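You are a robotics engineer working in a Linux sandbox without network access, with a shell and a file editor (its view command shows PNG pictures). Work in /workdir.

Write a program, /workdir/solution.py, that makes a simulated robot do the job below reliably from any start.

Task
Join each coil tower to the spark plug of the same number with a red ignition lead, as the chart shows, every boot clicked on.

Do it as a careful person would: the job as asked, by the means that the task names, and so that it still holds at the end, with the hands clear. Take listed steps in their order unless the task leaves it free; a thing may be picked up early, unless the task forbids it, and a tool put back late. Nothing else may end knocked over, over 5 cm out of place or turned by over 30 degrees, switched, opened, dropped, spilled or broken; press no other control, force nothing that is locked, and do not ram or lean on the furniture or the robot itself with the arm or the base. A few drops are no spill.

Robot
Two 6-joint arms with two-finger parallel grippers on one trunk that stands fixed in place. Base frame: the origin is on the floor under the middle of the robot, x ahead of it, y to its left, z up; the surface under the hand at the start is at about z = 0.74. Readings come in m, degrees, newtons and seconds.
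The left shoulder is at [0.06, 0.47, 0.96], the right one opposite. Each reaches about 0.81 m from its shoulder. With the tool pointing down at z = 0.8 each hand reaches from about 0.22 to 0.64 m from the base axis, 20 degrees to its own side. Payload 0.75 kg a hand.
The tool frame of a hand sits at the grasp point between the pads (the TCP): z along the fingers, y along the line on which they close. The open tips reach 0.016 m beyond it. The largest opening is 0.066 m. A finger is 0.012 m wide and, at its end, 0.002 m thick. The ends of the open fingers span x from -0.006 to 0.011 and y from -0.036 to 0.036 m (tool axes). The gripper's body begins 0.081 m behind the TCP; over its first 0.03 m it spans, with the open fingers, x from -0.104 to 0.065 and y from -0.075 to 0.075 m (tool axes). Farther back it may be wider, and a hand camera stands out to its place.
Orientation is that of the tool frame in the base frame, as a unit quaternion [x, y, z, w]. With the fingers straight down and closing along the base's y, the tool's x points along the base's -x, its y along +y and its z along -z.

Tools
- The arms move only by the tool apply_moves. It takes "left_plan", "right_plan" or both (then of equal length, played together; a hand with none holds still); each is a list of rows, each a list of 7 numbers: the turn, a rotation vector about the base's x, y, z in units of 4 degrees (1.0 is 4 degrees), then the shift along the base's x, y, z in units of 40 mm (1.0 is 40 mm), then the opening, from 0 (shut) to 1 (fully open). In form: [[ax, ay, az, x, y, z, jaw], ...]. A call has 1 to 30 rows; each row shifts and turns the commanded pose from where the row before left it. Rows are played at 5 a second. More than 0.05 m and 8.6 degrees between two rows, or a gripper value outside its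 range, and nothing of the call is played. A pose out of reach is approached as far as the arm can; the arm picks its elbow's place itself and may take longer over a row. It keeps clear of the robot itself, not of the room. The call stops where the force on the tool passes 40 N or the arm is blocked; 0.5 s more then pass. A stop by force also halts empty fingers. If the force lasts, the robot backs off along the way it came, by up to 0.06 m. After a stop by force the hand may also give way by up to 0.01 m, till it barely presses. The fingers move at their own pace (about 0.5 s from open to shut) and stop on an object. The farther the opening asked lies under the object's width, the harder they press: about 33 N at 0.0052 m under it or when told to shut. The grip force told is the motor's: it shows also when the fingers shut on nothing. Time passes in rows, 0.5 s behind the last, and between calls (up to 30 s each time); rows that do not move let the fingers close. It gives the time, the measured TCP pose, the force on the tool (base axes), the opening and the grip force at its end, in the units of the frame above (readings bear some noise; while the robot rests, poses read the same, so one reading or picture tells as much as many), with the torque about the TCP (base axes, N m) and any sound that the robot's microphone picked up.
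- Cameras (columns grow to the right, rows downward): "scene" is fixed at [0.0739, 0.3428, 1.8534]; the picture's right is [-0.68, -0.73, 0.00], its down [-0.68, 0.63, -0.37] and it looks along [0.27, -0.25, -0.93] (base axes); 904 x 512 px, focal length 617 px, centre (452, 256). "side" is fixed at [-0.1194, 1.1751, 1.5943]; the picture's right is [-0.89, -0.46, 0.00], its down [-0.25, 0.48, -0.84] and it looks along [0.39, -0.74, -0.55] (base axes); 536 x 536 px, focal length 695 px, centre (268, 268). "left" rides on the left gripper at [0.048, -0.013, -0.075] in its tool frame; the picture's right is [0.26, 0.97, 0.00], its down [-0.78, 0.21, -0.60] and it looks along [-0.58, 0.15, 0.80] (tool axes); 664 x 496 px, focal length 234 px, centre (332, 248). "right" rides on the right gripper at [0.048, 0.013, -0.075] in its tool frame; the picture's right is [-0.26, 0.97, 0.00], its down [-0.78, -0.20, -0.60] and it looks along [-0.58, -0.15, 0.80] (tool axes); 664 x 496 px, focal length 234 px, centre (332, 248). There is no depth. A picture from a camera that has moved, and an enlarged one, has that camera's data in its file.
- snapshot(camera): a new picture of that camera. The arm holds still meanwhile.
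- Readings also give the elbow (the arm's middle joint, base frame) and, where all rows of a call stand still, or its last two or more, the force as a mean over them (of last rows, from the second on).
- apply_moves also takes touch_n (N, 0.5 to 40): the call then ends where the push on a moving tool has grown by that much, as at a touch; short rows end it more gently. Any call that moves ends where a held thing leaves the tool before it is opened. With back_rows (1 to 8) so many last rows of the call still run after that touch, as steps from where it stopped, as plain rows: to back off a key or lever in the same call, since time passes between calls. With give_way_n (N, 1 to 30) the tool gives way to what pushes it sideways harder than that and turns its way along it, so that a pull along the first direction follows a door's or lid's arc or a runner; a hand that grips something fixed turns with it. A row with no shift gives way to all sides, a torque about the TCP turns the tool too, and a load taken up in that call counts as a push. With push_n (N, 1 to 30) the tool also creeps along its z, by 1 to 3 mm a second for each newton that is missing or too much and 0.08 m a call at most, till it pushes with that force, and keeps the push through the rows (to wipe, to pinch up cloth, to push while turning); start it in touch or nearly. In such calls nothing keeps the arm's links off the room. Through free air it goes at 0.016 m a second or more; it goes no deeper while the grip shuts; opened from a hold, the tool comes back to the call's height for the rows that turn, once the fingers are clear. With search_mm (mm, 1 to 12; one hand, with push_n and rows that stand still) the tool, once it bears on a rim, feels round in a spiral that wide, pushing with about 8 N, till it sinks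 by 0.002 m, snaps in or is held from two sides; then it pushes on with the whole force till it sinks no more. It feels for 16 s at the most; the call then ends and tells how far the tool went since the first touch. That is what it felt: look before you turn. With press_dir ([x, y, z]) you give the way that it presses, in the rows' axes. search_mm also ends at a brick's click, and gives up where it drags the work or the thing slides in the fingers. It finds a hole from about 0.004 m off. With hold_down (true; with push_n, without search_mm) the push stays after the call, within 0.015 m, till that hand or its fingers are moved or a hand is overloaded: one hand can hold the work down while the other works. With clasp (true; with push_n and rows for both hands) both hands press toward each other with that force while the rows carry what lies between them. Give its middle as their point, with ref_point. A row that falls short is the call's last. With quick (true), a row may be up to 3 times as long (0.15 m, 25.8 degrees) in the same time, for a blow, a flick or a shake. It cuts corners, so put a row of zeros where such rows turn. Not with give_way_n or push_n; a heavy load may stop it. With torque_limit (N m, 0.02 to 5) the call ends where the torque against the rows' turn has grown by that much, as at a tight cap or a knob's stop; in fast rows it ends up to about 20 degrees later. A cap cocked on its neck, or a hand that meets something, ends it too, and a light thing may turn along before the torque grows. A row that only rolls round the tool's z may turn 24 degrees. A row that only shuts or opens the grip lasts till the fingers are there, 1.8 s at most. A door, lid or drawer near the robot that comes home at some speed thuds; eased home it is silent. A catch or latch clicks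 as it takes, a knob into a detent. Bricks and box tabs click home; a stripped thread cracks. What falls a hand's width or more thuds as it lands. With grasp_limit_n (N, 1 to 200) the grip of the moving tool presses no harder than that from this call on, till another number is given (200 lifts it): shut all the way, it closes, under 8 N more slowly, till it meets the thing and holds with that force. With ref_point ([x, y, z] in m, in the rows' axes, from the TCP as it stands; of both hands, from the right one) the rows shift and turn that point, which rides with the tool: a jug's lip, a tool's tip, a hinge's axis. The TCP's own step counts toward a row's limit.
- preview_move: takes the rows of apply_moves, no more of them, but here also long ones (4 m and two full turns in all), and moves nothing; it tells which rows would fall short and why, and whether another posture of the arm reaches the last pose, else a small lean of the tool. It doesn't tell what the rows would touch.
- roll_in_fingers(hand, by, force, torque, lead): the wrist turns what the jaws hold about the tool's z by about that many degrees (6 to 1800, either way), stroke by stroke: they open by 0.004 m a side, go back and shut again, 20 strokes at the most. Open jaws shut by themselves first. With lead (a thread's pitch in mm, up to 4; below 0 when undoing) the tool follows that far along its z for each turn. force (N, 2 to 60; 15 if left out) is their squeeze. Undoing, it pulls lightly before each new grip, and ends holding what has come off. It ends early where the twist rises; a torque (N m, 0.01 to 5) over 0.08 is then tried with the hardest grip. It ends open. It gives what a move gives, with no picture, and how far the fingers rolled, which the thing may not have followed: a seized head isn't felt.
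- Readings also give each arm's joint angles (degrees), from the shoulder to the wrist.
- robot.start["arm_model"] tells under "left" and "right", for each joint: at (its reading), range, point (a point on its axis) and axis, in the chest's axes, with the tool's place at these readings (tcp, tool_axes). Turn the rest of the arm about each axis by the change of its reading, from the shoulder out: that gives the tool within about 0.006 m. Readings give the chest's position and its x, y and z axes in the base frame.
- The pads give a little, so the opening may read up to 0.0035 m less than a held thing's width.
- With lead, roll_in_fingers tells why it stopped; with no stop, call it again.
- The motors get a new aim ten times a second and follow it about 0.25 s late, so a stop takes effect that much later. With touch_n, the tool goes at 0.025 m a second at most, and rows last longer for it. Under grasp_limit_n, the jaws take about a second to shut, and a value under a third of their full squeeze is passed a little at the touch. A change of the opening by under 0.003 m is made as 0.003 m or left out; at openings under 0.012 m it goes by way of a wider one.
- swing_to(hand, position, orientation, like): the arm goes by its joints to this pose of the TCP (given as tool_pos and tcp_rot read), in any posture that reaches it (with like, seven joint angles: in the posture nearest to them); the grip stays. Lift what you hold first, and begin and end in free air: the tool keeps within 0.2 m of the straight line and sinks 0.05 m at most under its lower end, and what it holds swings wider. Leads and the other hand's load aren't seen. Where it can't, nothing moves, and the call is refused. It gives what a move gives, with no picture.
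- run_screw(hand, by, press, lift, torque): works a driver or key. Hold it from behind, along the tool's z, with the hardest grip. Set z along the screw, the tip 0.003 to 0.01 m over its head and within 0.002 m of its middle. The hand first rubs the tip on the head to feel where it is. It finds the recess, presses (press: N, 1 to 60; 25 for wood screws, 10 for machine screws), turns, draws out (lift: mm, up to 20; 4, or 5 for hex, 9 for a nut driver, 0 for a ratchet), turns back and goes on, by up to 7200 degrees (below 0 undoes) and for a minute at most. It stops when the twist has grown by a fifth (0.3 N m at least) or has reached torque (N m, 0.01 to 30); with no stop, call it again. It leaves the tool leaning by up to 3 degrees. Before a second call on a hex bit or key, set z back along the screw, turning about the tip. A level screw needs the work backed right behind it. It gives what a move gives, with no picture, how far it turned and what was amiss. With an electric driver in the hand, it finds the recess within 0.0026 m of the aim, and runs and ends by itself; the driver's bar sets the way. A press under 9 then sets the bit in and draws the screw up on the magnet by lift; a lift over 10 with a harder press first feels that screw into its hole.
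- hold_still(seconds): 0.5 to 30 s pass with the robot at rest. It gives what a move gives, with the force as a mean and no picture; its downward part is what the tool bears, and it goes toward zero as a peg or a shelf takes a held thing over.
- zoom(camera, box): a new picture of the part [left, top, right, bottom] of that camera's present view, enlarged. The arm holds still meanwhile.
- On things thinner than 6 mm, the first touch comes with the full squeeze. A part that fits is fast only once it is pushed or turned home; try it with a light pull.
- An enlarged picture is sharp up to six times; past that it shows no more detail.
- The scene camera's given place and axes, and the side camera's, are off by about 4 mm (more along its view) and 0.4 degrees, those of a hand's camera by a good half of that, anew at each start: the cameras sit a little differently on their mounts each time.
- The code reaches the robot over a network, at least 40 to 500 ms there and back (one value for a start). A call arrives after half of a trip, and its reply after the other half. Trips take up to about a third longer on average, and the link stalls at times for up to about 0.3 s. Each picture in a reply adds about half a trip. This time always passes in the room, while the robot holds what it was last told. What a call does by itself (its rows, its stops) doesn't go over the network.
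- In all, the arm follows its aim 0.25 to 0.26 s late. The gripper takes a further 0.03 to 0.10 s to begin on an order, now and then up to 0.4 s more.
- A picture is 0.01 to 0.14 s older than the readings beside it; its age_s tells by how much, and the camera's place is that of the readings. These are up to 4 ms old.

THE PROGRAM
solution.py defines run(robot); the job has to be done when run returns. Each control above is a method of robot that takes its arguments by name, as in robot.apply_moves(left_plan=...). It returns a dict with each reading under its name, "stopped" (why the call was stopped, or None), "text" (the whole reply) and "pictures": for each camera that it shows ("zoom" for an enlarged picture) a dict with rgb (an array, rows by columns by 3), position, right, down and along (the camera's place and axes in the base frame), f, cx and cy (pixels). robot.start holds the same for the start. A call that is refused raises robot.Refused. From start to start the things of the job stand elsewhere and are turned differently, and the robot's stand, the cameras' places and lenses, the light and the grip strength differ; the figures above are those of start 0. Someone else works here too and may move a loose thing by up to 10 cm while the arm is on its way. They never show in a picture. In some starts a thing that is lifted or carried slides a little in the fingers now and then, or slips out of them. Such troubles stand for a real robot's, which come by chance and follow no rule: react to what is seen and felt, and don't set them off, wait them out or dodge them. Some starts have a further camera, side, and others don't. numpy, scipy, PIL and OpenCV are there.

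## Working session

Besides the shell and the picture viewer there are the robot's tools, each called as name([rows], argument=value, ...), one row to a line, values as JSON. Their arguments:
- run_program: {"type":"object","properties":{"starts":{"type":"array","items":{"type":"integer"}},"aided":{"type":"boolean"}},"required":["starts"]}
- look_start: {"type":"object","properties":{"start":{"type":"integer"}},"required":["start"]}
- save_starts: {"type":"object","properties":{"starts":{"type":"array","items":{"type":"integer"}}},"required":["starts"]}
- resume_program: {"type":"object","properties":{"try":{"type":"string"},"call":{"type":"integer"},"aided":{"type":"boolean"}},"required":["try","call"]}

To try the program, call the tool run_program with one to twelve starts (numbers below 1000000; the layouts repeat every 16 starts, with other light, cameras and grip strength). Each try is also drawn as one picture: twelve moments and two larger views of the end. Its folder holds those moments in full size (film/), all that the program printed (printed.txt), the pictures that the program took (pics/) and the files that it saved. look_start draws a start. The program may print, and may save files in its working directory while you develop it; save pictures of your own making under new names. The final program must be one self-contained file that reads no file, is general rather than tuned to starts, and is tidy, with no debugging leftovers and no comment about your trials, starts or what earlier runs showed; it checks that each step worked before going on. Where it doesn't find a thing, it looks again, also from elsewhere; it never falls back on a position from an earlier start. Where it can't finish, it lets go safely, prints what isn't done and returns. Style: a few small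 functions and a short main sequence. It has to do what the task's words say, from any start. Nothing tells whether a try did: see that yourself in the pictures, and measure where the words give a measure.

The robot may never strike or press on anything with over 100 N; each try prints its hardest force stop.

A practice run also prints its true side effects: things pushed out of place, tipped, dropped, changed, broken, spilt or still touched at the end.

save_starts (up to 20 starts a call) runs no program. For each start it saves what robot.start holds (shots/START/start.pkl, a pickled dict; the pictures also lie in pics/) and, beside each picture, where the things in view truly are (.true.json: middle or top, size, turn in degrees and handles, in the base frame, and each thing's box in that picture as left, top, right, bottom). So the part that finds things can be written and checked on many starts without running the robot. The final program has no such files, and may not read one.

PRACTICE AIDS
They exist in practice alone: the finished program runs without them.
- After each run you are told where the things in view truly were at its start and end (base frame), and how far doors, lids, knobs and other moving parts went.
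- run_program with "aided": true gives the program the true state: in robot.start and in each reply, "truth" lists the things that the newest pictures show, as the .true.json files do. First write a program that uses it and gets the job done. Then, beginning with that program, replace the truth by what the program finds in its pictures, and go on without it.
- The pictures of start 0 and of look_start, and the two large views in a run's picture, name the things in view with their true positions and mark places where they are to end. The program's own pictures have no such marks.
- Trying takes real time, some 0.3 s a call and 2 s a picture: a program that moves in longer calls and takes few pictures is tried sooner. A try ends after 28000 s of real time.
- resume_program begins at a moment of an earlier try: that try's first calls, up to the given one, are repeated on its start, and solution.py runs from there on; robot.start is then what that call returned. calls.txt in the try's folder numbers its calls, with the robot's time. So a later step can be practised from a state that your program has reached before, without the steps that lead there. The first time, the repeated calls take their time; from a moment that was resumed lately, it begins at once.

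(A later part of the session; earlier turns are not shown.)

```bash
cd /workdir && wc -l src/* && cat mk.sh && cat src/00_head.py src/10_vision.py
```

```text
   15 src/00_head.py
  218 src/10_vision.py
   79 src/20_models.py
  168 src/30_hand.py
  138 src/40_rig.py
  128 src/50_overview.py
  127 src/60_plan.py
  157 src/70_steps.py
  128 src/90_main.py
 1158 total
#!/bin/sh
# mk.sh eN : dev build with logger ; mk.sh : final build
cd /workdir
if [ -n "$1" ]; then cat src/*.py | sed 's/^def run(robot):/def real_run(robot):/' > solution.py; cat dev/logger.py dev/$1.py >> solution.py; else cat src/*.py | grep -v "# DEV$" > solution.py; fi
python3 -m py_compile solution.py && wc -l solution.py
"""Joins each coil tower to the spark plug of the same number with an ignition lead."""
from collections import namedtuple
from contextlib import suppress
from itertools import permutations, product

import cv2
import numpy as np
from numpy.linalg import inv, norm
from scipy.optimize import linear_sum_assignment
from scipy.spatial.transform import Rotation

MM = 0.001
EDGE_NOISE = 2.0


# ---------------------------------------------------------------- geometry

def turn(vector):
    """Rotation matrix of a rotation vector."""
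    return cv2.Rodrigues(np.asarray(vector, float))[0]


def turn_of(matrix):
    """Rotation vector of a rotation matrix."""
    return Rotation.from_matrix(matrix).as_rotvec()


def frame(position=(0, 0, 0), axes=np.eye(3)):
    pose = np.eye(4)
    pose[:3, :3], pose[:3, 3] = axes, position
    return pose


def heading(yaw, pitch=0.0, roll=0.0):
    """Axes whose x points along yaw, raised by pitch, and rolled about itself (degrees)."""
    return Rotation.from_euler("ZXY", [yaw, roll, -pitch], degrees=True).as_matrix()


def yaw_of(vector):
    return np.degrees(np.arctan2(vector[1], vector[0]))


def place(pose, points):
    return np.asarray(points, float) @ pose[:3, :3].T + pose[:3, 3]


def gap(pose, goal):
    """The shift and the turn, in base axes, that take a pose to a goal."""
    return np.r_[goal[:3, 3] - pose[:3, 3], turn_of(goal[:3, :3] @ pose[:3, :3].T)]


def moved(pose, way):
    return frame(pose[:3, 3] + way[:3], turn(way[3:]) @ pose[:3, :3])


def unit(vector):
    return vector / np.maximum(norm(vector, axis=-1, keepdims=True), 1e-12)


class Picture:
    """A picture with the pose and lens of its camera; pixel centres lie at whole numbers."""

    def __init__(self, data):
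        self.rgb = data["rgb"].astype(np.float32)
        self.size = np.array(self.rgb.shape[1::-1])
        self.f, self.centre = data["f"], np.array([data["cx"], data["cy"]]) - 0.5
        axes = np.column_stack([data["right"], data["down"], data["along"]])
        self.pose = frame(data["position"], Rotation.from_matrix(axes).as_matrix())

    def local(self, points):
        return (np.asarray(points) - self.pose[:3, 3]) @ self.pose[:3, :3]

    def pixels(self, points):
        local = self.local(points)
        return self.centre + self.f * local[..., :2] / np.maximum(local[..., 2:], 1e-4)

    def holds(self, pixels, margin=0):
        return ((pixels >= margin) & (pixels <= self.size - 1 - margin)).all(-1)

    def blurred(self, sigma):
        return cv2.GaussianBlur(self.rgb, (0, 0), sigma)


def sample(image, pixels):
    """The image's values at a two-dimensional array of pixel positions."""
    return cv2.remap(image, pixels.astype(np.float32), None, cv2.INTER_LINEAR, borderMode=cv2.BORDER_REPLICATE)


# ---------------------------------------------------------------- fitting outlines to pictures

# A part is a convex solid or a flat polygon. Its cue lists the changes of colour that may be
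# met on leaving it; a part without a cue only hides others. Later parts hide earlier ones.
Part = namedtuple("Part", "points cue name flat", defaults=[False])
Edges = namedtuple("Edges", "points normals cues names")
Fit = namedtuple("Fit", "pose share spread")

LIGHTER, GREENER, YELLOWER = np.array([[1 / 3, 1 / 3, 1 / 3], [-1.5, 2, -0.5], [0.5, 0.5, -1]])
BRIGHT, DARK, RED, BRASS = ([cue] * 4 for cue in (-LIGHTER, LIGHTER, GREENER / 2, -YELLOWER))
NEUTRAL = [GREENER, -GREENER / 2, LIGHTER / 2, -LIGHTER / 2]
DULL = [GREENER, -GREENER / 2, LIGHTER / 2, LIGHTER / 2]


def outline(parts, pose, picture, hidden=None, spacing=4):
    """The visible points of the parts' outlines, with their outward normals in the picture."""
    owner = np.full(picture.size[::-1], -1, np.int16)
    ranks, found = {}, []
    for part in parts:
        world = place(pose, part.points[:, :3])
        corners = picture.pixels(world)
        if picture.local(world)[:, 2].min() < 0.004 or (corners.max(0) < 0).any() or (corners.min(0) > picture.size).any():
            continue
        ring = np.arange(len(corners)) if part.flat else cv2.convexHull(corners.astype(np.float32), returnPoints=False)[:, 0]
        if cv2.contourArea(corners[ring].astype(np.float32), True) < 0:
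            ring = ring[::-1]
        rank = ranks.setdefault(part.name, len(ranks))
        cv2.fillPoly(owner, [np.round(corners[ring] * 4).astype(np.int32)], rank, shift=2)
        if part.cue is not None:
            sides = corners[np.roll(ring, -1)] - corners[ring]
            ends = np.r_[0, np.cumsum(norm(sides, axis=1))]
            along = np.arange(spacing / 2, ends[-1], spacing)
            side = np.searchsorted(ends, along) - 1
            share = ((along - ends[side]) / np.diff(ends)[side])[:, None]
            points = part.points[ring[side]] * (1 - share) + part.points[np.roll(ring, -1)[side]] * share
            found.append((points, unit(sides[side])[:, ::-1] * [1, -1], np.tile(part.cue, (len(side), 1, 1)), np.full(len(side), rank)))
    if not found:
        return Edges(np.zeros((0, 3)), np.zeros((0, 2)), np.zeros((0, 4, 3)), np.array([], str))
    if hidden is not None:
        owner[hidden] = len(ranks)
    points, normals, cues, rank = map(np.concatenate, zip(*found))
    pixels = picture.pixels(place(pose, points[:, :3]))
    inner, outer = (owner[tuple(np.clip(np.round(pixels + k * normals), 0, picture.size - 1).astype(int).T[::-1])] for k in (-1, 2))
    seen = picture.holds(pixels, 4) & (inner <= rank) & (outer < rank)
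    return Edges(points[seen], normals[seen], cues[seen].astype(np.float32), np.array(list(ranks))[rank[seen]])


def cover(parts, pose, picture, margin=0):
    """The pixels that convex parts take up."""
    mask = np.zeros(picture.size[::-1], np.uint8)
    for part in parts:
        corners = np.clip(picture.pixels(place(pose, part.points[:, :3])), -3e4, 3e4)
        cv2.fillConvexPoly(mask, cv2.convexHull(np.round(corners).astype(np.int32)), 1)
    return cv2.dilate(mask, np.ones((2 * margin + 1,) * 2, np.uint8)) > 0


def contrast(inside, outside, cues):
    """How strongly the colour changes from inside to outside in a way that the cues allow."""
    change = ((outside - inside) @ cues.transpose(0, 2, 1)).max(-1)
    return change / ((inside + outside).mean(-1, keepdims=True).mean(1) / 2 + 25)


def search(parts, poses, picture, hidden=None, blur=2.0, count=250):
    """Of poses that lie close together, the one whose outline suits the picture best, and its score."""
    edges = outline(parts, poses[len(poses) // 2], picture)
    if len(edges.points) < 10:
        return poses[len(poses) // 2], 0.0
    pick = slice(None, None, 1 + len(edges.points) // count)
    points, step, cues = edges.points[pick], edges.normals[pick, None] * blur, edges.cues[pick]
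    image, scores = picture.blurred(blur / 2), []
    shown = np.ones(image.shape[:2], np.float32) if hidden is None else np.float32(~hidden)
    for batch in np.array_split(poses, 1 + len(poses) // 2000):
        pixels = picture.pixels((batch[:, :3, :3] @ points.T + batch[:, :3, 3:]).transpose(2, 0, 1))
        inside, outside = sample(image, pixels - step), sample(image, pixels + step)
        change = ((outside - inside) @ cues.transpose(0, 2, 1)).max(-1) / ((inside + outside).mean(-1) / 2 + 25)
        seen = sample(shown, pixels) * picture.holds(pixels)
        scores.append((np.tanh(change / 0.3) * seen).mean(0) / np.maximum(seen.mean(0), 0.7))
    scores = np.concatenate(scores)
    return poses[scores.argmax()], scores.max()


def pose_grid(pose, shifts, step, turns=(0,), axis=(0, 0, 1)):
    """Poses round a given one: shifted along up to three base vectors and turned about its origin."""
    offsets = np.zeros((1, 3))
    for shift in np.asarray(shifts, float):
        count = int(round(norm(shift) / step))
        offsets = (offsets[:, None] + np.linspace(-1, 1, 2 * count + 1)[:, None] * shift).reshape(-1, 3)
    poses = np.array([frame(pose[:3, 3], turn(np.radians(angle) * np.asarray(axis)) @ pose[:3, :3]) for angle in turns])
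    poses = np.repeat(poses, len(offsets), 0)
    poses[:, :3, 3] += np.tile(offsets, (len(turns), 1))
    return poses


def match(edges, pose, picture, image, reach):
    """For each outline point: the pixel of the picture's edge near it, and that edge's weight."""
    pixels = picture.pixels(place(pose, edges.points[:, :3]))
    offsets = np.arange(-reach - 2, reach + 2.1, 0.5)
    line = pixels[:, None] + offsets[:, None] * edges.normals[:, None]
    across = edges.normals[:, None, ::-1] * [1, -1]
    colours = sum(sample(image, line + k * across) for k in (-1.5, 0, 1.5)) / 3
    strength = contrast(colours[:, :-6], colours[:, 6:], edges.cues)
    before, middle, after = strength[:, :-2], strength[:, 1:-1], strength[:, 2:]
    offsets = offsets[4:-4]
    merit = np.where((middle > before) & (middle >= after), middle, 0) * np.exp(-0.7 * (offsets / reach) ** 2)
    best = np.arange(len(pixels)), merit.argmax(1)
    bend = np.minimum(before[best] - 2 * middle[best] + after[best], -1e-6)
    offset = offsets[best[1]] + 0.25 * np.clip((before[best] - after[best]) / bend, -1, 1)
    return pixels + offset[:, None] * edges.normals, np.clip((merit[best] - 0.04) / 0.16, 0, 1)


def refine(parts, start, views, sigma, prior=None, reaches=(8, 5, 3, 3)):
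    """Fits a pose to the edges in (picture, hidden) views. sigma: how far it may differ from the
    prior, as shifts (m) along and turns (degrees) about its own axes."""
    pose, prior = start, start if prior is None else prior
    firmness = np.diag(1 / np.r_[sigma[:3], np.radians(sigma[3:])] ** 2)
    images = [picture.blurred(0.8) for picture, _ in views]
    for reach in reaches:
        sets = []
        for (picture, hidden), image in zip(views, images):
            edges = outline(parts, pose, picture, hidden)
            if len(edges.points):
                sets.append((picture, edges, *match(edges, pose, picture, image, reach)))
        if not sets:
            return Fit(start, 0.0, inv(firmness))
        for scale in reach * np.array([1, 0.6, 0.4, 0.3]):
            slope, miss, weight = map(np.concatenate, zip(*[(*misfit(pose, *s[:3]), s[3]) for s in sets]))
            weight = weight / (1 + (miss / scale) ** 2) ** 2
            certainty = slope.T * (weight / EDGE_NOISE ** 2)
            back = inv(pose) @ prior
            spread = inv(certainty @ slope + firmness)
            step = spread @ (certainty @ miss + firmness @ np.r_[back[:3, 3], turn_of(back[:3, :3])])
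            pose = pose @ frame(step[:3], turn(step[3:]))
    return Fit(pose, weight.mean(), spread)


def misfit(pose, picture, edges, targets):
    """How the outline points move along their normals as the pose changes, and how far they have to."""
    points = edges.points[:, :3]
    world = place(pose, points)
    local = picture.local(world)
    slope = np.c_[edges.normals, -(edges.normals * local[:, :2]).sum(1) / local[:, 2]] * picture.f / local[:, 2:]
    slope = slope @ picture.pose[:3, :3].T @ pose[:3, :3]
    return np.c_[slope, np.cross(points, slope)], ((targets - picture.pixels(world)) * edges.normals).sum(1)
```

```bash
cd /workdir && cat src/20_models.py src/30_hand.py
```

```text
# ---------------------------------------------------------------- shapes (mm)

# The rig's x is the way a boot is pushed, from the tips of the posts; its z is 0 at their axes.
TABLE, POST_HEIGHT = 0.74, 0.05
Kind = namedtuple("Kind", "name side posts face seat radius length hold profile")
GREY = Kind("tower", 1, (165, 125, 85, 45), 27.9, 0.0207, 0.0096, 0.044, 0.020,
            [(0, 10.1), (3.1, 10.2), (4.2, 9.6), (29.4, 9.6), (31.1, 10.2), (33, 10.2), (40, 5.2), (44, 4.8)])
BLACK = Kind("plug", -1, (-35, -80, -125, -170), 51.8, 0.030, 0.0086, 0.060, 0.034,
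             [(0, 9.1), (3.2, 9.2), (4.2, 8.6), (45.2, 8.6), (46.7, 9.3), (48.7, 9.3), (56, 5.2), (60, 4.8)])
KINDS = GREY, BLACK
DIGITS = {
    1: [(-1.6, 9.8), (-6.3, 6.8), (-6.3, 3.6), (-1.6, 6.4), (-1.6, -6.7), (-6.4, -6.7), (-6.4, -9.7), (7, -9.7),
        (7, -6.7), (2.4, -6.7), (2.4, 9.8)],
    2: [(-3.9, 9), (-5.8, 7.2), (-6.8, 4.1), (-3.1, 3.9), (-2.3, 5.8), (-0.2, 6.7), (1.8, 5.9), (2.3, 4.2), (1.4, 2),
        (-4, -2.8), (-6, -5.3), (-7.1, -7.3), (-7.1, -9.8), (6.3, -9.8), (6.3, -6.7), (-2.5, -6.7), (-1.1, -4.8),
        (4, -0.5), (5.6, 1.7), (6.2, 4.5), (5.4, 7.4), (3.7, 8.9), (-0.3, 9.9)],
    3: [(-0.3, 9.9), (-3.7, 9.2), (-6, 7.4), (-6.9, 4.5), (-3.2, 4.2), (-2.3, 6.2), (-0.3, 6.8), (1.6, 5.9), (2.2, 4.2),
        (1.3, 2.3), (-2.4, 1.8), (-2.4, -1.3), (0.4, -1.5), (2, -2.3), (2.6, -4), (1.6, -6), (-0.6, -6.6), (-2.6, -5.8),
        (-3.5, -3.7), (-7.4, -4.1), (-6.4, -7.1), (-4.3, -8.9), (-0.5, -9.8), (3.6, -9), (5.8, -6.9), (6.5, -3.9),
        (5.5, -1.3), (2.5, 0.2), (5.2, 2), (6.1, 4.7), (5.4, 7.4), (3.4, 9.2)],
    4: [(0.9, 9.9), (-7.6, -2.7), (-7.6, -5.7), (1.2, -5.7), (1.2, -9.8), (5, -9.8), (5, -5.7), (7.6, -5.7), (7.6, -2.7),
        (5, -2.7), (5, 9.9)]}


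def block(x, y, z, rounding=0):
    corners = np.array(list(product(x, y, z)), float)
    inward = np.sign(corners.mean(0) - corners)[:, None]
    arc = unit(np.array(list(product(range(3), repeat=3))[1:], float)) if rounding else np.zeros((1, 3))
    return (corners[:, None] + rounding * inward * (1 - arc)).reshape(-1, 3) * MM


def turned(profile, y=0):
    """A solid of revolution about x, from (x, radius) pairs."""
    angles = np.arange(32) * np.pi / 16
    return np.concatenate([np.c_[np.full(32, x), y + r * np.cos(angles), r * np.sin(angles)] for x, r in profile]) * MM


def digit_shape(kind, y, number):
    points = np.array(DIGITS[number])
    corners = np.c_[np.full(len(points), kind.face), y - 0.2 - points[:, 0], 29.8 + points[:, 1]] * MM
    return Part(corners, BRIGHT if kind is GREY else DARK, f"digit {y}", True)


def rig_shape(numbers):
    """The rig; numbers maps the y of a post to the digit over it, where that is known."""
    spans = [(y, y + 51.1) for y in np.arange(-4, 4) * 51.1]
    parts = [Part(block((24.5, 110), span, (-49.8, -41.4)), DULL, "base") for span in spans]
    parts += [Part(block((84, 90.2), span, (-41.4, 71.4)), RED, "back") for span in spans]
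    parts += [Part(block((84, 84), (-85, 85), (53.2, 69.4)), BRIGHT, "label"),
              Part(block((51.8, 84), (-194.6, -9.9), (-41.4, 46), 3.2), NEUTRAL, "head"),
              Part(block((27.9, 84), (20.2, 189.6), (-41.4, 45.9), 6), DULL, "coil"),
              Part(block((39, 74), (50, 159), (45.9, 51)), None, "lid")]
    parts += [digit_shape(kind, y, numbers[y]) for kind in KINDS for y in kind.posts if y in numbers]
    for y in GREY.posts:
        parts += [Part(turned([(4.4, 4.7), (7.3, 6.2), (20.7, 6.2)], y), BRIGHT, f"post {y}"),
                  Part(turned([(0, 2.6), (0.5, 3), (4.4, 3)], y), BRASS, f"tip {y}")]
    for y in BLACK.posts:
        parts += [Part(turned([(4.2, 3.3), (9.7, 5.2), (36.2, 5.2)], y), BRIGHT, f"post {y}"),
                  Part(turned([(-2, 3.2), (4.2, 3.2)], y), None, f"tip {y}")]
    return parts


def boot_shape(kind, opening=1.0):
    """A boot, squashed to the jaws' opening, and the start of its lead. x points out of its mouth."""
    rings, squash = [(-x, r) for x, r in kind.profile], min(1, (opening + 0.3 * MM) / (2 * kind.radius))
    parts = [Part(turned(rings[a:b]) * [1, squash, 1], NEUTRAL, "boot") for a, b in ((0, 3), (2, 4), (3, 7), (6, 8))]
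    return parts + [Part(turned([(rings[-1][0], 3.8), (rings[-1][0] - 10, 4.5)]), None, "lead")]


def finger_shapes(opening):
    """Both fingers in the tool's frame."""
    blade = np.array([(-1.9, 0, 15.2), (7.9, 0, 15.2), (-1.9, 2.2, 15.2), (7.9, 2.2, 15.2), (18.9, 5.7, -38.5),
                      (18.9, 24.9, -38.5), (-25.2, 6.1, -53.3), (-25.2, 26.2, -53.3)]) * MM
    knuckle = turned([(7.1, 8.9), (26.2, 8.9)])[:, [1, 0, 2]] + np.array([18.1, 0, -50.6]) * MM
    pieces = (blade, DULL), (knuckle, DULL), (block((-22, 19.5), (6, 26.2), (-72, -55)), None)
    return [Part((points + [0, opening / 2, 0]) * [1, side, 1], cue, f"finger {side}")
            for side in (-1, 1) for points, cue in pieces]


# ---------------------------------------------------------------- hands

DOWN = frame(axes=np.diag([-1.0, 1, -1]))
FULL_OPENING, WRIST, REACH = 0.066, 0.2, 0.57
JOINT_STIFFNESS, MOST_BEND = np.array([78, 210, 1, 235, 60, 100, 10]), np.radians(6.7)  # N m a radian


class Trouble(Exception):
    """A step did not work."""


def tool_pose(position, yaw=0.0, pitch=0.0, roll=0.0):
    """The fingers point down, then forward by pitch, then to the left by roll."""
    return frame(position, heading(yaw, pitch, roll)) @ DOWN


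def raised(pose, height):
    return frame([0, 0, height]) @ pose


def ahead(pose, distance):
    return pose @ frame([distance, 0, 0])


def fixed_cameras(robot):
    return [camera for camera in ("scene", "side") if camera in robot.start["pictures"]]


def snapshot(robot, camera):
    return Picture(robot.snapshot(camera=camera)["pictures"][camera])


def enlarged(robot, camera, lens, pixel, zoom):
    half = lens.size / zoom / 2
    centre = np.clip(pixel, half, lens.size - half)
    box = [int(value) for value in np.r_[centre - half, centre + half]]
    return Picture(robot.zoom(camera=camera, box=box)["pictures"]["zoom"])


class Hand:
    """One hand. Its readings lie off the truth by a bias, which is learnt from views of the rig."""

    def __init__(self, robot, name):
        self.robot, self.name, self.reply, self.snapped = robot, name, robot.start, False
        self.side = 1 if name == "left" else -1
        self.shoulder = np.array([0.06, 0.47 * self.side, 0.96])
        self.jaw, self.bias, self.lead = min(1.0, self.opening / FULL_OPENING), np.zeros(6), np.zeros(6)
        self.model = robot.start["arm_model"][name]
        self.lens = Picture(robot.start["pictures"][name])
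        self.mount = self.find_mount()

    def reading(self, key):
        return np.array(self.reply[f"{self.name}_{key}"])

    @property
    def read_pose(self):
        return frame(self.reading("tool_pos"), Rotation.from_quat(self.reading("tcp_rot")).as_matrix())

    @property
    def pose(self):
        return moved(self.read_pose, self.bias)

    @property
    def opening(self):
        return float(self.reading("gripper_width"))

    def stretch(self, pose):
        """The distance from the shoulder to the wrist with the tool at a pose."""
        return norm(place(pose, [0, 0, -WRIST]) - self.shoulder)

    def twist(self, pose):
        """The tool's yaw from the arm's own bearing: about what the last joint has to turn."""
        return (yaw_of(pose[:3, 1]) - yaw_of(pose[:3, 3] - self.shoulder) + 90) % 360 - 180

    def unwound_yaw(self, pose):
        return yaw_of(pose[:3, 3] - self.shoulder) + self.twist(pose)

    def links(self, bend=0):
        """The tool's pose with the joints bent from their readings, and its shift for a turn of each."""
        pose, axes, points = np.eye(4), [], []
        angles = np.radians(self.reading("joint angles") - self.model["at"]) + bend
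        for axis, point, angle in zip(np.array(self.model["axis"]), np.array(self.model["point"]), angles):
            axes.append(pose[:3, :3] @ axis)
            points.append(place(pose, point))
            pose = pose @ frame(point, turn(axis * angle)) @ frame(-point)
        pose = pose @ frame(self.model["tcp"])
        return pose, np.cross(axes, pose[:3, 3] - points)

    def find_mount(self):
        """The camera's true pose in the tool's frame, from where it sees the fingers."""
        fingers = finger_shapes(self.opening)
        tool, _ = search(fingers, pose_grid(self.pose, 6 * MM * np.eye(3), MM), self.lens, blur=3)
        fit = refine(fingers, tool, [(self.lens, None)], [3 * MM] * 3 + [0.4] * 3, self.pose, (5, 4, 3, 3))
        return inv(fit.pose) @ self.lens.pose

    def look(self, point, zoom):
        """An enlarged picture round a point, and the pixels in it that the fingers hide."""
        self.lens.pose = self.pose @ self.mount
        picture = enlarged(self.robot, self.name, self.lens, self.lens.pixels(point), zoom)
        picture.pose = self.lens.pose
        return picture, cover(finger_shapes(self.opening), self.pose, picture, int(picture.f / 90))

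    def align(self, seen, true):
        """Corrects the bias from where a thing of known pose was seen."""
        self.bias = gap(self.read_pose, true @ inv(seen) @ self.pose)

    def play(self, steps, **options):
        """Plays steps of shift (m) and turn (radians)."""
        rows = [[*np.degrees(step[3:]) / 4, *step[:3] / 0.04, self.jaw] for step in steps]
        try:
            self.reply = self.robot.apply_moves(**{f"{self.name}_plan": np.array(rows).tolist()}, **options)
        except self.robot.Refused as refusal:
            raise Trouble(refusal) from refusal
        self.snapped |= "snap" in str(self.reply.get("heard"))
        if self.reply["stopped"]:
            self.lead = np.zeros(6)
            raise Trouble(self.reply["stopped"])

    def move(self, goal, pace=0.03):
        """Goes straight to a pose, by no more than pace metres a row."""
        way = gap(self.read_pose, moved(goal, -self.bias))
        spin = np.radians(self.unwound_yaw(goal) - self.unwound_yaw(self.pose))
        count = int(np.ceil(max(norm(way[:3]) / pace, norm(way[3:]) / min(4 * pace, 0.14), 0.5)))
        if abs(spin) > 2 or count > 30:
            self.move(moved(self.pose, np.r_[way[:3], [0, 0, spin] if abs(spin) > 2 else way[3:]] / 2), pace)
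            self.move(goal, pace)
        else:
            self.play([way / count] * count)

    def grip(self, opening):
        self.jaw = min(1.0, opening / FULL_OPENING)
        self.play([np.zeros(6)])

    def exert(self, force, shift=(0, 0, 0)):
        """Sets the command as far ahead of a tool that is held up as the soft joints need for a force."""
        pose, levers = self.links()
        lead = gap(pose, self.links(np.clip(levers @ force / JOINT_STIFFNESS, -MOST_BEND, MOST_BEND))[0])
        way, self.lead = lead - self.lead + np.r_[shift, 0, 0, 0], lead
        count = 2 + int(norm(way[:3]) / 0.015)
        self.play([way / count] * count)

    def touch_down(self, pose):
        """Sinks to a pose; where that is on the table, it feels its way over the last stretch."""
        self.move(raised(pose, 0.022), 0.01)
        self.move(raised(pose, 0.008), 0.005)
        if pose[2, 3] > TABLE + 0.03:
            return self.move(raised(pose, -0.003), 0.004)
        with suppress(Trouble):
            self.play([np.zeros(6)] * 8, push_n=2, press_dir=[0, 0, -1])

    def rise(self, height):
        if self.pose[2, 3] < height - 0.01:
            self.move(raised(self.pose, height - self.pose[2, 3]), 0.02)

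    def come_over(self, pose):
        """Goes to a place over a pose, by a way that keeps clear of the rig and the shoulder."""
        self.rise(0.92)
        if (self.pose[0, 3] < 0.2) != (pose[0, 3] < 0.2) and max(abs(self.pose[1, 3]), abs(pose[1, 3])) > 0.3:
            self.move(tool_pose([0.3, 0.25 * self.side, 0.97], 0, 15), 0.04)
        self.move(raised(pose, max(0, 0.92 - pose[2, 3])), 0.04)

    def park(self):
        """Goes out of the way of the other hand and of the scene camera."""
        rest = tool_pose([0.06, 0.2 * self.side, 1.0], 0, 10)
        if norm(gap(self.pose, rest)[:3]) > 0.04:
            self.come_over(rest)
```

```bash
cd /workdir && cat src/40_rig.py src/50_overview.py
```

```text
# ---------------------------------------------------------------- the rig

PAD = np.array([3, 0, 8]) * MM
PITCH, FAR_PITCH, MOST_LEAN = 22, 30, 28


def grasp_pose(spot, pitch=PITCH, roll=0):
    """The tool's pose that has a spot on a boot or lead between the finger tips."""
    return spot @ tool_pose((0, 0, 0), 0, pitch, roll) @ frame(-PAD)


def usual_hold(kind, pitch=PITCH):
    """A boot's pose in the tool's frame."""
    return inv(grasp_pose(frame([-kind.hold, 0, 0]), pitch))


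def leaning(boot, lean, held):
    """The tool's pose that has a held boot at a pose, rolled about the boot's axis."""
    return boot @ frame(axes=heading(0, 0, lean)) @ inv(held)


class Post:
    """A tower or plug: its pose at the tip, the nearer hand, and the biases of the hands that reach it."""

    def __init__(self, kind, y, rig, hands):
        self.kind, self.y, self.pose = kind, y, rig @ frame([0, y * MM, 0])
        self.hand, self.biases = min(hands, key=self.distance), {}
        self.ratings = self.number = None
        self.booted = self.clicked = False

    def __str__(self):
        return f"{self.kind.name} {self.number or '?'}"

    def distance(self, hand):
        return norm(hand.shoulder - self.pose[:3, 3])

    def depth(self, boot):
        return place(inv(self.pose), boot[:3, 3])[0]

    def lean(self, hand, held):
        """How far a hand has to lean to press a held boot home."""
        home = ahead(self.pose, self.kind.seat + 0.005)
        return next((lean for lean in range(0, 40, 2)
                     if hand.stretch(leaning(home, -hand.side * lean, held)) < REACH + lean * 0.4 * MM), 40)

    def tool_for(self, hand, held, depth):
        """The tool's pose that has a held boot so deep on the post."""
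        return leaning(ahead(self.pose, depth), -hand.side * self.lean(hand, held), held)


class Rig:
    """The coil and the plugs on their stand."""

    def __init__(self):
        self.pose, self.posts = None, []

    def find(self, robot, hands):
        shape, middle = rig_shape({}), frame([0.5, 0, TABLE + POST_HEIGHT])
        poses = pose_grid(middle, [[0.14, 0, 0], [0, 0.2, 0]], 5 * MM, range(-16, 17, 2))
        for camera in fixed_cameras(robot):
            picture = snapshot(robot, camera)
            pose, score = search(shape, poses, picture, blur=2.5, count=150)
            if score > 0.5:
                self.pose = refine(shape, pose, [(picture, None)], [0.02, 0.02, MM, 0.2, 0.2, 5], None, (4, 3, 2, 2)).pose
                self.posts = [Post(kind, y, self.pose, hands) for kind in KINDS for y in kind.posts]
                return
        raise Trouble("the rig is not to be seen")

    def local(self, pose):
        return place(inv(self.pose), pose[:3, 3])

    def shape(self):
        """The rig with the digits that have been read and the boots that are on."""
        boots = [Part(turned([(-50, 14), (post.kind.seat / MM, 11)], post.y), None, "boots") for post in self.posts if post.booted]
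        return rig_shape({post.y: post.number for post in self.posts if post.number}) + boots

    def sight(self, hand, post, view):
        """Looks at a post as its boot will and learns the hand's bias there. Gives a rating for each digit."""
        for shift in ((0, 0, 0), (-0.015, 0.01, 0.01), (-0.01, -0.01, 0.02)):
            hand.move(frame(shift) @ view, 0.02)
            picture, hidden = hand.look(place(post.pose, [0.02, 0, 0.01]), 2)
            poses = pose_grid(post.pose, 0.03 * picture.pose[:3, :2].T, 1.5 * MM, (-4, 0, 4), picture.pose[:3, 2])
            pose, _ = search(self.shape(), poses @ inv(post.pose) @ self.pose, picture, hidden, picture.f / 150)
            fit = refine(self.shape(), pose, [(picture, hidden)], [0.02] * 3 + [5] * 3, None, (16, 12, 8, 5, 3))
            poses = pose_grid(fit.pose, 1.5 * MM * fit.pose[:3, 1:3].T, 0.5 * MM)
            ratings = {number: search([digit_shape(post.kind, post.y, number)], poses, picture, hidden)[1] for number in DIGITS}
            note("sight", post.y, fit, ratings, picture, hidden, self, hand)  # DEV
            if fit.share > 0.4 and max(ratings.values()) > 0.5:
                hand.align(fit.pose, self.pose)
                post.biases[hand] = hand.bias
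                return ratings
        return None

    def tour(self, hand):
        """Has a hand look at each post that it can reach."""
        hand.jaw = 1.0
        for index, post in enumerate(sorted(self.posts, key=lambda post: post.distance(hand))):
            held = usual_hold(post.kind, PITCH if hand is post.hand else FAR_PITCH)
            if index == 0:
                hand.come_over(post.tool_for(hand, held, -0.06))
            if hand is post.hand:
                post.ratings = self.sight(hand, post, raised(post.tool_for(hand, held, -0.04), 0.012))
            elif post.lean(hand, held) <= MOST_LEAN:
                self.sight(hand, post, raised(post.tool_for(hand, held, -0.04), 0.012))
        hand.park()

    def read(self, hands):
        """Reads the numbers of all posts."""
        for hand in hands:
            self.tour(hand)
        if not all(post.ratings for post in self.posts):
            raise Trouble("a number is not to be made out")
        for kind in KINDS:
            posts = [post for post in self.posts if post.kind is kind]
            numbers = max(permutations(DIGITS), key=lambda order: sum(post.ratings[n] for post, n in zip(posts, order)))
            for post, number in zip(posts, numbers):
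                post.number = number

    def check(self, robot):
        """Strikes off the boots in whose place the scene camera sees the table."""
        picture = snapshot(robot, "scene")
        neutral = colour_layers(picture)[..., NEUTRAL_SHARE].copy()
        for post in self.posts:
            points = place(post.pose, np.array([[(x, 0, 0) for x in (-14, -11, -8)]]) * MM)
            note("check", post, sample(neutral, picture.pixels(points)).mean())  # DEV
            if sample(neutral, picture.pixels(points)).mean() < 0.3:
                post.booted = post.clicked = False

    def bias_near(self, hand, pose):
        posts = [post for post in self.posts if post.hand is hand]
        return min(posts, key=lambda post: norm(gap(post.pose, pose)[:3])).biases[hand]

    def open_pairs(self):
        """The towers and plugs of like number that are not yet joined."""
        pairs = [{post.kind.name: post for post in self.posts if post.number == number} for number in DIGITS]
        return [pair for pair in pairs if not all(post.booted for post in pair.values())]


# ---------------------------------------------------------------- the table from above

CELL, CORNER, LEAD_LEVEL = 1.5 * MM, np.array([0.1, -0.78]), TABLE + 0.007
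LEAD_LENGTH, STEP = 0.495, 6 * MM
GREEN_SHARE, RED_SHARE, NEUTRAL_SHARE, LIGHT = range(4)
Boot = namedtuple("Boot", "kind pose")


def colour_layers(picture):
    """Per pixel: its shares of the table's green, of red and of neutral, and its relative brightness."""
    rgb = picture.blurred(0.8)
    hue, light = (rgb[..., 1] - rgb[..., 0]) / (rgb[..., 1] + rgb[..., 0] + 6), rgb.mean(-1)
    table = hue >= min(0.08, hue.max())
    hue = hue / max(0.1, np.median(hue[table]))
    green, red = np.clip((hue - 0.2) / 0.45, 0, 1), np.clip((-hue - 0.7) / 1.3, 0, 1)
    return np.dstack([green, red, 1 - green - red, light / (np.median(light[table]) + 1)])


def lattice(xs, ys):
    return np.array(list(product(xs, ys)), float) * MM


def laid(points, spots):
    """Points of the plane, laid at each of many spots (x, y, yaw in radians)."""
    turned_points = (points[:, 0] + 1j * points[:, 1]) * np.exp(1j * spots[:, 2:])
    return np.dstack([turned_points.real, turned_points.imag]) + spots[:, None, :2]


class Overview:
    """A map of the table from (picture, hidden) views. What they do not show has no share of any colour."""

    def __init__(self, views, rig):
        grid = np.mgrid[:520, :1040].transpose(1, 2, 0) * CELL + CORNER
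        self.layers, self.views = np.zeros((520, 1040, 4), np.float32), views
        for picture, hidden in views:
            shown = ~(hidden | cover(rig.shape(), rig.pose, picture, 2))
            pixels = picture.pixels(np.dstack([grid, np.full(grid.shape[:2], LEAD_LEVEL)]))
            fresh = picture.holds(pixels, -1) & (self.layers[..., :3].sum(-1) < 0.99)
            self.layers[fresh] = sample(colour_layers(picture) * shown[..., None], pixels)[fresh]
        red = self.layers[..., RED_SHARE]
        self.toll = (1 - 0.6 * np.clip(1 - self.layers[..., GREEN_SHARE] - red, 0, 1)
                     - np.clip(1.15 * cv2.GaussianBlur(red, (0, 0), 1), 0, 1)).clip(0).astype(np.float32)
        self.table = self.find_table()
        self.boots = self.find_boots()

    @staticmethod
    def at(image, points):
        batches = np.array_split((points[..., ::-1] - CORNER[::-1]) / CELL, 1 + len(points) // 30000)
        return np.concatenate([sample(image, batch) for batch in batches])

    def find_table(self):
        """Per cell: how far it lies within the table's edge."""
        green = cv2.erode((self.layers[..., GREEN_SHARE] > 0.8).astype(np.uint8), np.ones((9, 9), np.uint8))
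        inside = np.zeros_like(green)
        if green.any():
            cv2.fillConvexPoly(inside, cv2.convexHull(cv2.findNonZero(green)), 1)
        return cv2.distanceTransform(inside, cv2.DIST_L2, 3) * np.float32(CELL)

    def likeness(self, kind, spots):
        """How much each spot (x, y, yaw) looks like the middle of a boot with its lead."""
        half = kind.length / 2 / MM
        length = np.linspace(11 - half, half - 3, 6)
        body, flank, stub = (self.at(self.layers, laid(points, spots)).mean(1) for points in (
            lattice(length, (-5, 0, 5)), np.r_[lattice(length, (-14, 14)), lattice([half + 5] * 2, (-4, 4))],
            lattice(-half - np.array([3, 6, 9, 12]), [0])))
        light = body[:, LIGHT] / (flank[:, LIGHT] + 0.05)
        shade = np.clip((light - 0.72) / 0.3 if kind is GREY else (0.72 - light) / 0.15, -1, 1)
        unseen = 1 - stub[:, :3].sum(1)
        return ((body[:, NEUTRAL_SHARE] + 0.3 * body[:, RED_SHARE] - body[:, GREEN_SHARE]).clip(0)
                * (flank[:, GREEN_SHARE] + 0.7 * flank[:, RED_SHARE] + 0.5 * (1 - flank[:, :3].sum(1)))
                * (0.1 + 0.9 * stub[:, RED_SHARE] + 0.5 * unseen) * (0.75 + 0.25 * shade))

    def find_boots(self):
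        """The loose boots, the clearest first."""
        neutral, green, red = (cv2.blur(self.layers[..., layer], (size, size)) for layer, size in (
            (NEUTRAL_SHARE, 7), (GREEN_SHARE, 25), (RED_SHARE, 81)))
        middles = np.argwhere((neutral > 0.55) & (green > 0.1) & (red > 0.001) & (self.table > 0)) * CELL + CORNER
        if not len(middles):
            return []
        spots = np.c_[np.repeat(middles, 48, 0), np.tile(np.radians(np.arange(48) * 7.5), len(middles))]
        scores, boots = np.array([self.likeness(kind, spots) for kind in KINDS]), []
        while scores.max() > 0.35:
            row, best = np.unravel_index(scores.argmax(), scores.shape)
            kind, (x, y, yaw) = KINDS[row], spots[best]
            note("boot", kind, spots[best], scores[:, best])  # DEV
            boots.append(Boot(kind, ahead(frame([x, y, TABLE + kind.radius], heading(np.degrees(yaw))), kind.length / 2)))
            along, across = np.abs((spots[:, :2] - [x, y]) @ heading(np.degrees(yaw))[:2, :2]).T
            scores[:, (along < kind.length / 2 + 0.008) & (across < 0.012)] = 0
        return boots

    def tail(self, boot):
        """Where on the map a boot's lead begins, and its direction (radians)."""
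        point, eye = place(boot.pose, [-boot.kind.length, 0, 0]), self.views[0][0].pose[:3, 3]
        seen = eye + (point - eye) * (LEAD_LEVEL - eye[2]) / (point[2] - eye[2])
        return np.r_[seen[:2], np.radians(yaw_of(-boot.pose[:3, 0]))]

    def follow(self, boot, length):
        """Follows a lead from its boot. Yields, step by step, the likeliest paths and their costs."""
        bends = np.radians([-28, -18, -10, -4, 0, 4, 10, 18, 28])
        start = self.tail(boot)
        paths = np.c_[laid(lattice([0], range(-4, 5, 2)), start[None])[0], np.full(5, start[2])][:, None]
        costs = np.zeros(5)
        for _ in range(int(length / STEP)):
            angles = (paths[:, -1, 2:] + bends).ravel()
            way = STEP * np.c_[np.cos(angles), np.sin(angles)]
            points = np.repeat(paths[:, -1, :2], len(bends), 0) + way
            costs = (costs[:, None] + 2.0 * bends ** 2).ravel() + self.at(self.toll, np.stack([points, points - way / 2], 1)).mean(1)
            order = costs.argsort()
            cells = np.round(np.c_[points / (2.5 * MM), angles % (2 * np.pi) / 0.12][order]) @ [1e6, 1e3, 1]
            keep = order[np.sort(np.unique(cells, return_index=True)[1])[:1500]]
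            paths = np.concatenate([paths[keep // len(bends)], np.c_[points, angles][keep, None]], 1)
            costs = costs[keep]
            yield paths, costs

    def links(self, boot, others):
        """The cost of the best path of a lead's length from a boot to each of some others."""
        best = np.full(len(others), np.inf)
        for paths, costs in self.follow(boot, 1.15 * LEAD_LENGTH):
            excess = (paths.shape[1] - 1) * STEP / LEAD_LENGTH - 1
            for index, end in enumerate(map(self.tail, others) if excess > -0.2 else ()):
                miss = norm(paths[:, -1, :2] - end[:2], axis=1) / STEP + 2 * (1 + np.cos(paths[:, -1, 2] - end[2]))
                total = costs + miss + (excess / 0.06) ** 2
                if total.min() < best[index]: self.dev[id(boot), index] = paths[total.argmin()]  # DEV
                best[index] = min(best[index], total.min())
        return best
    dev = {}  # DEV
```

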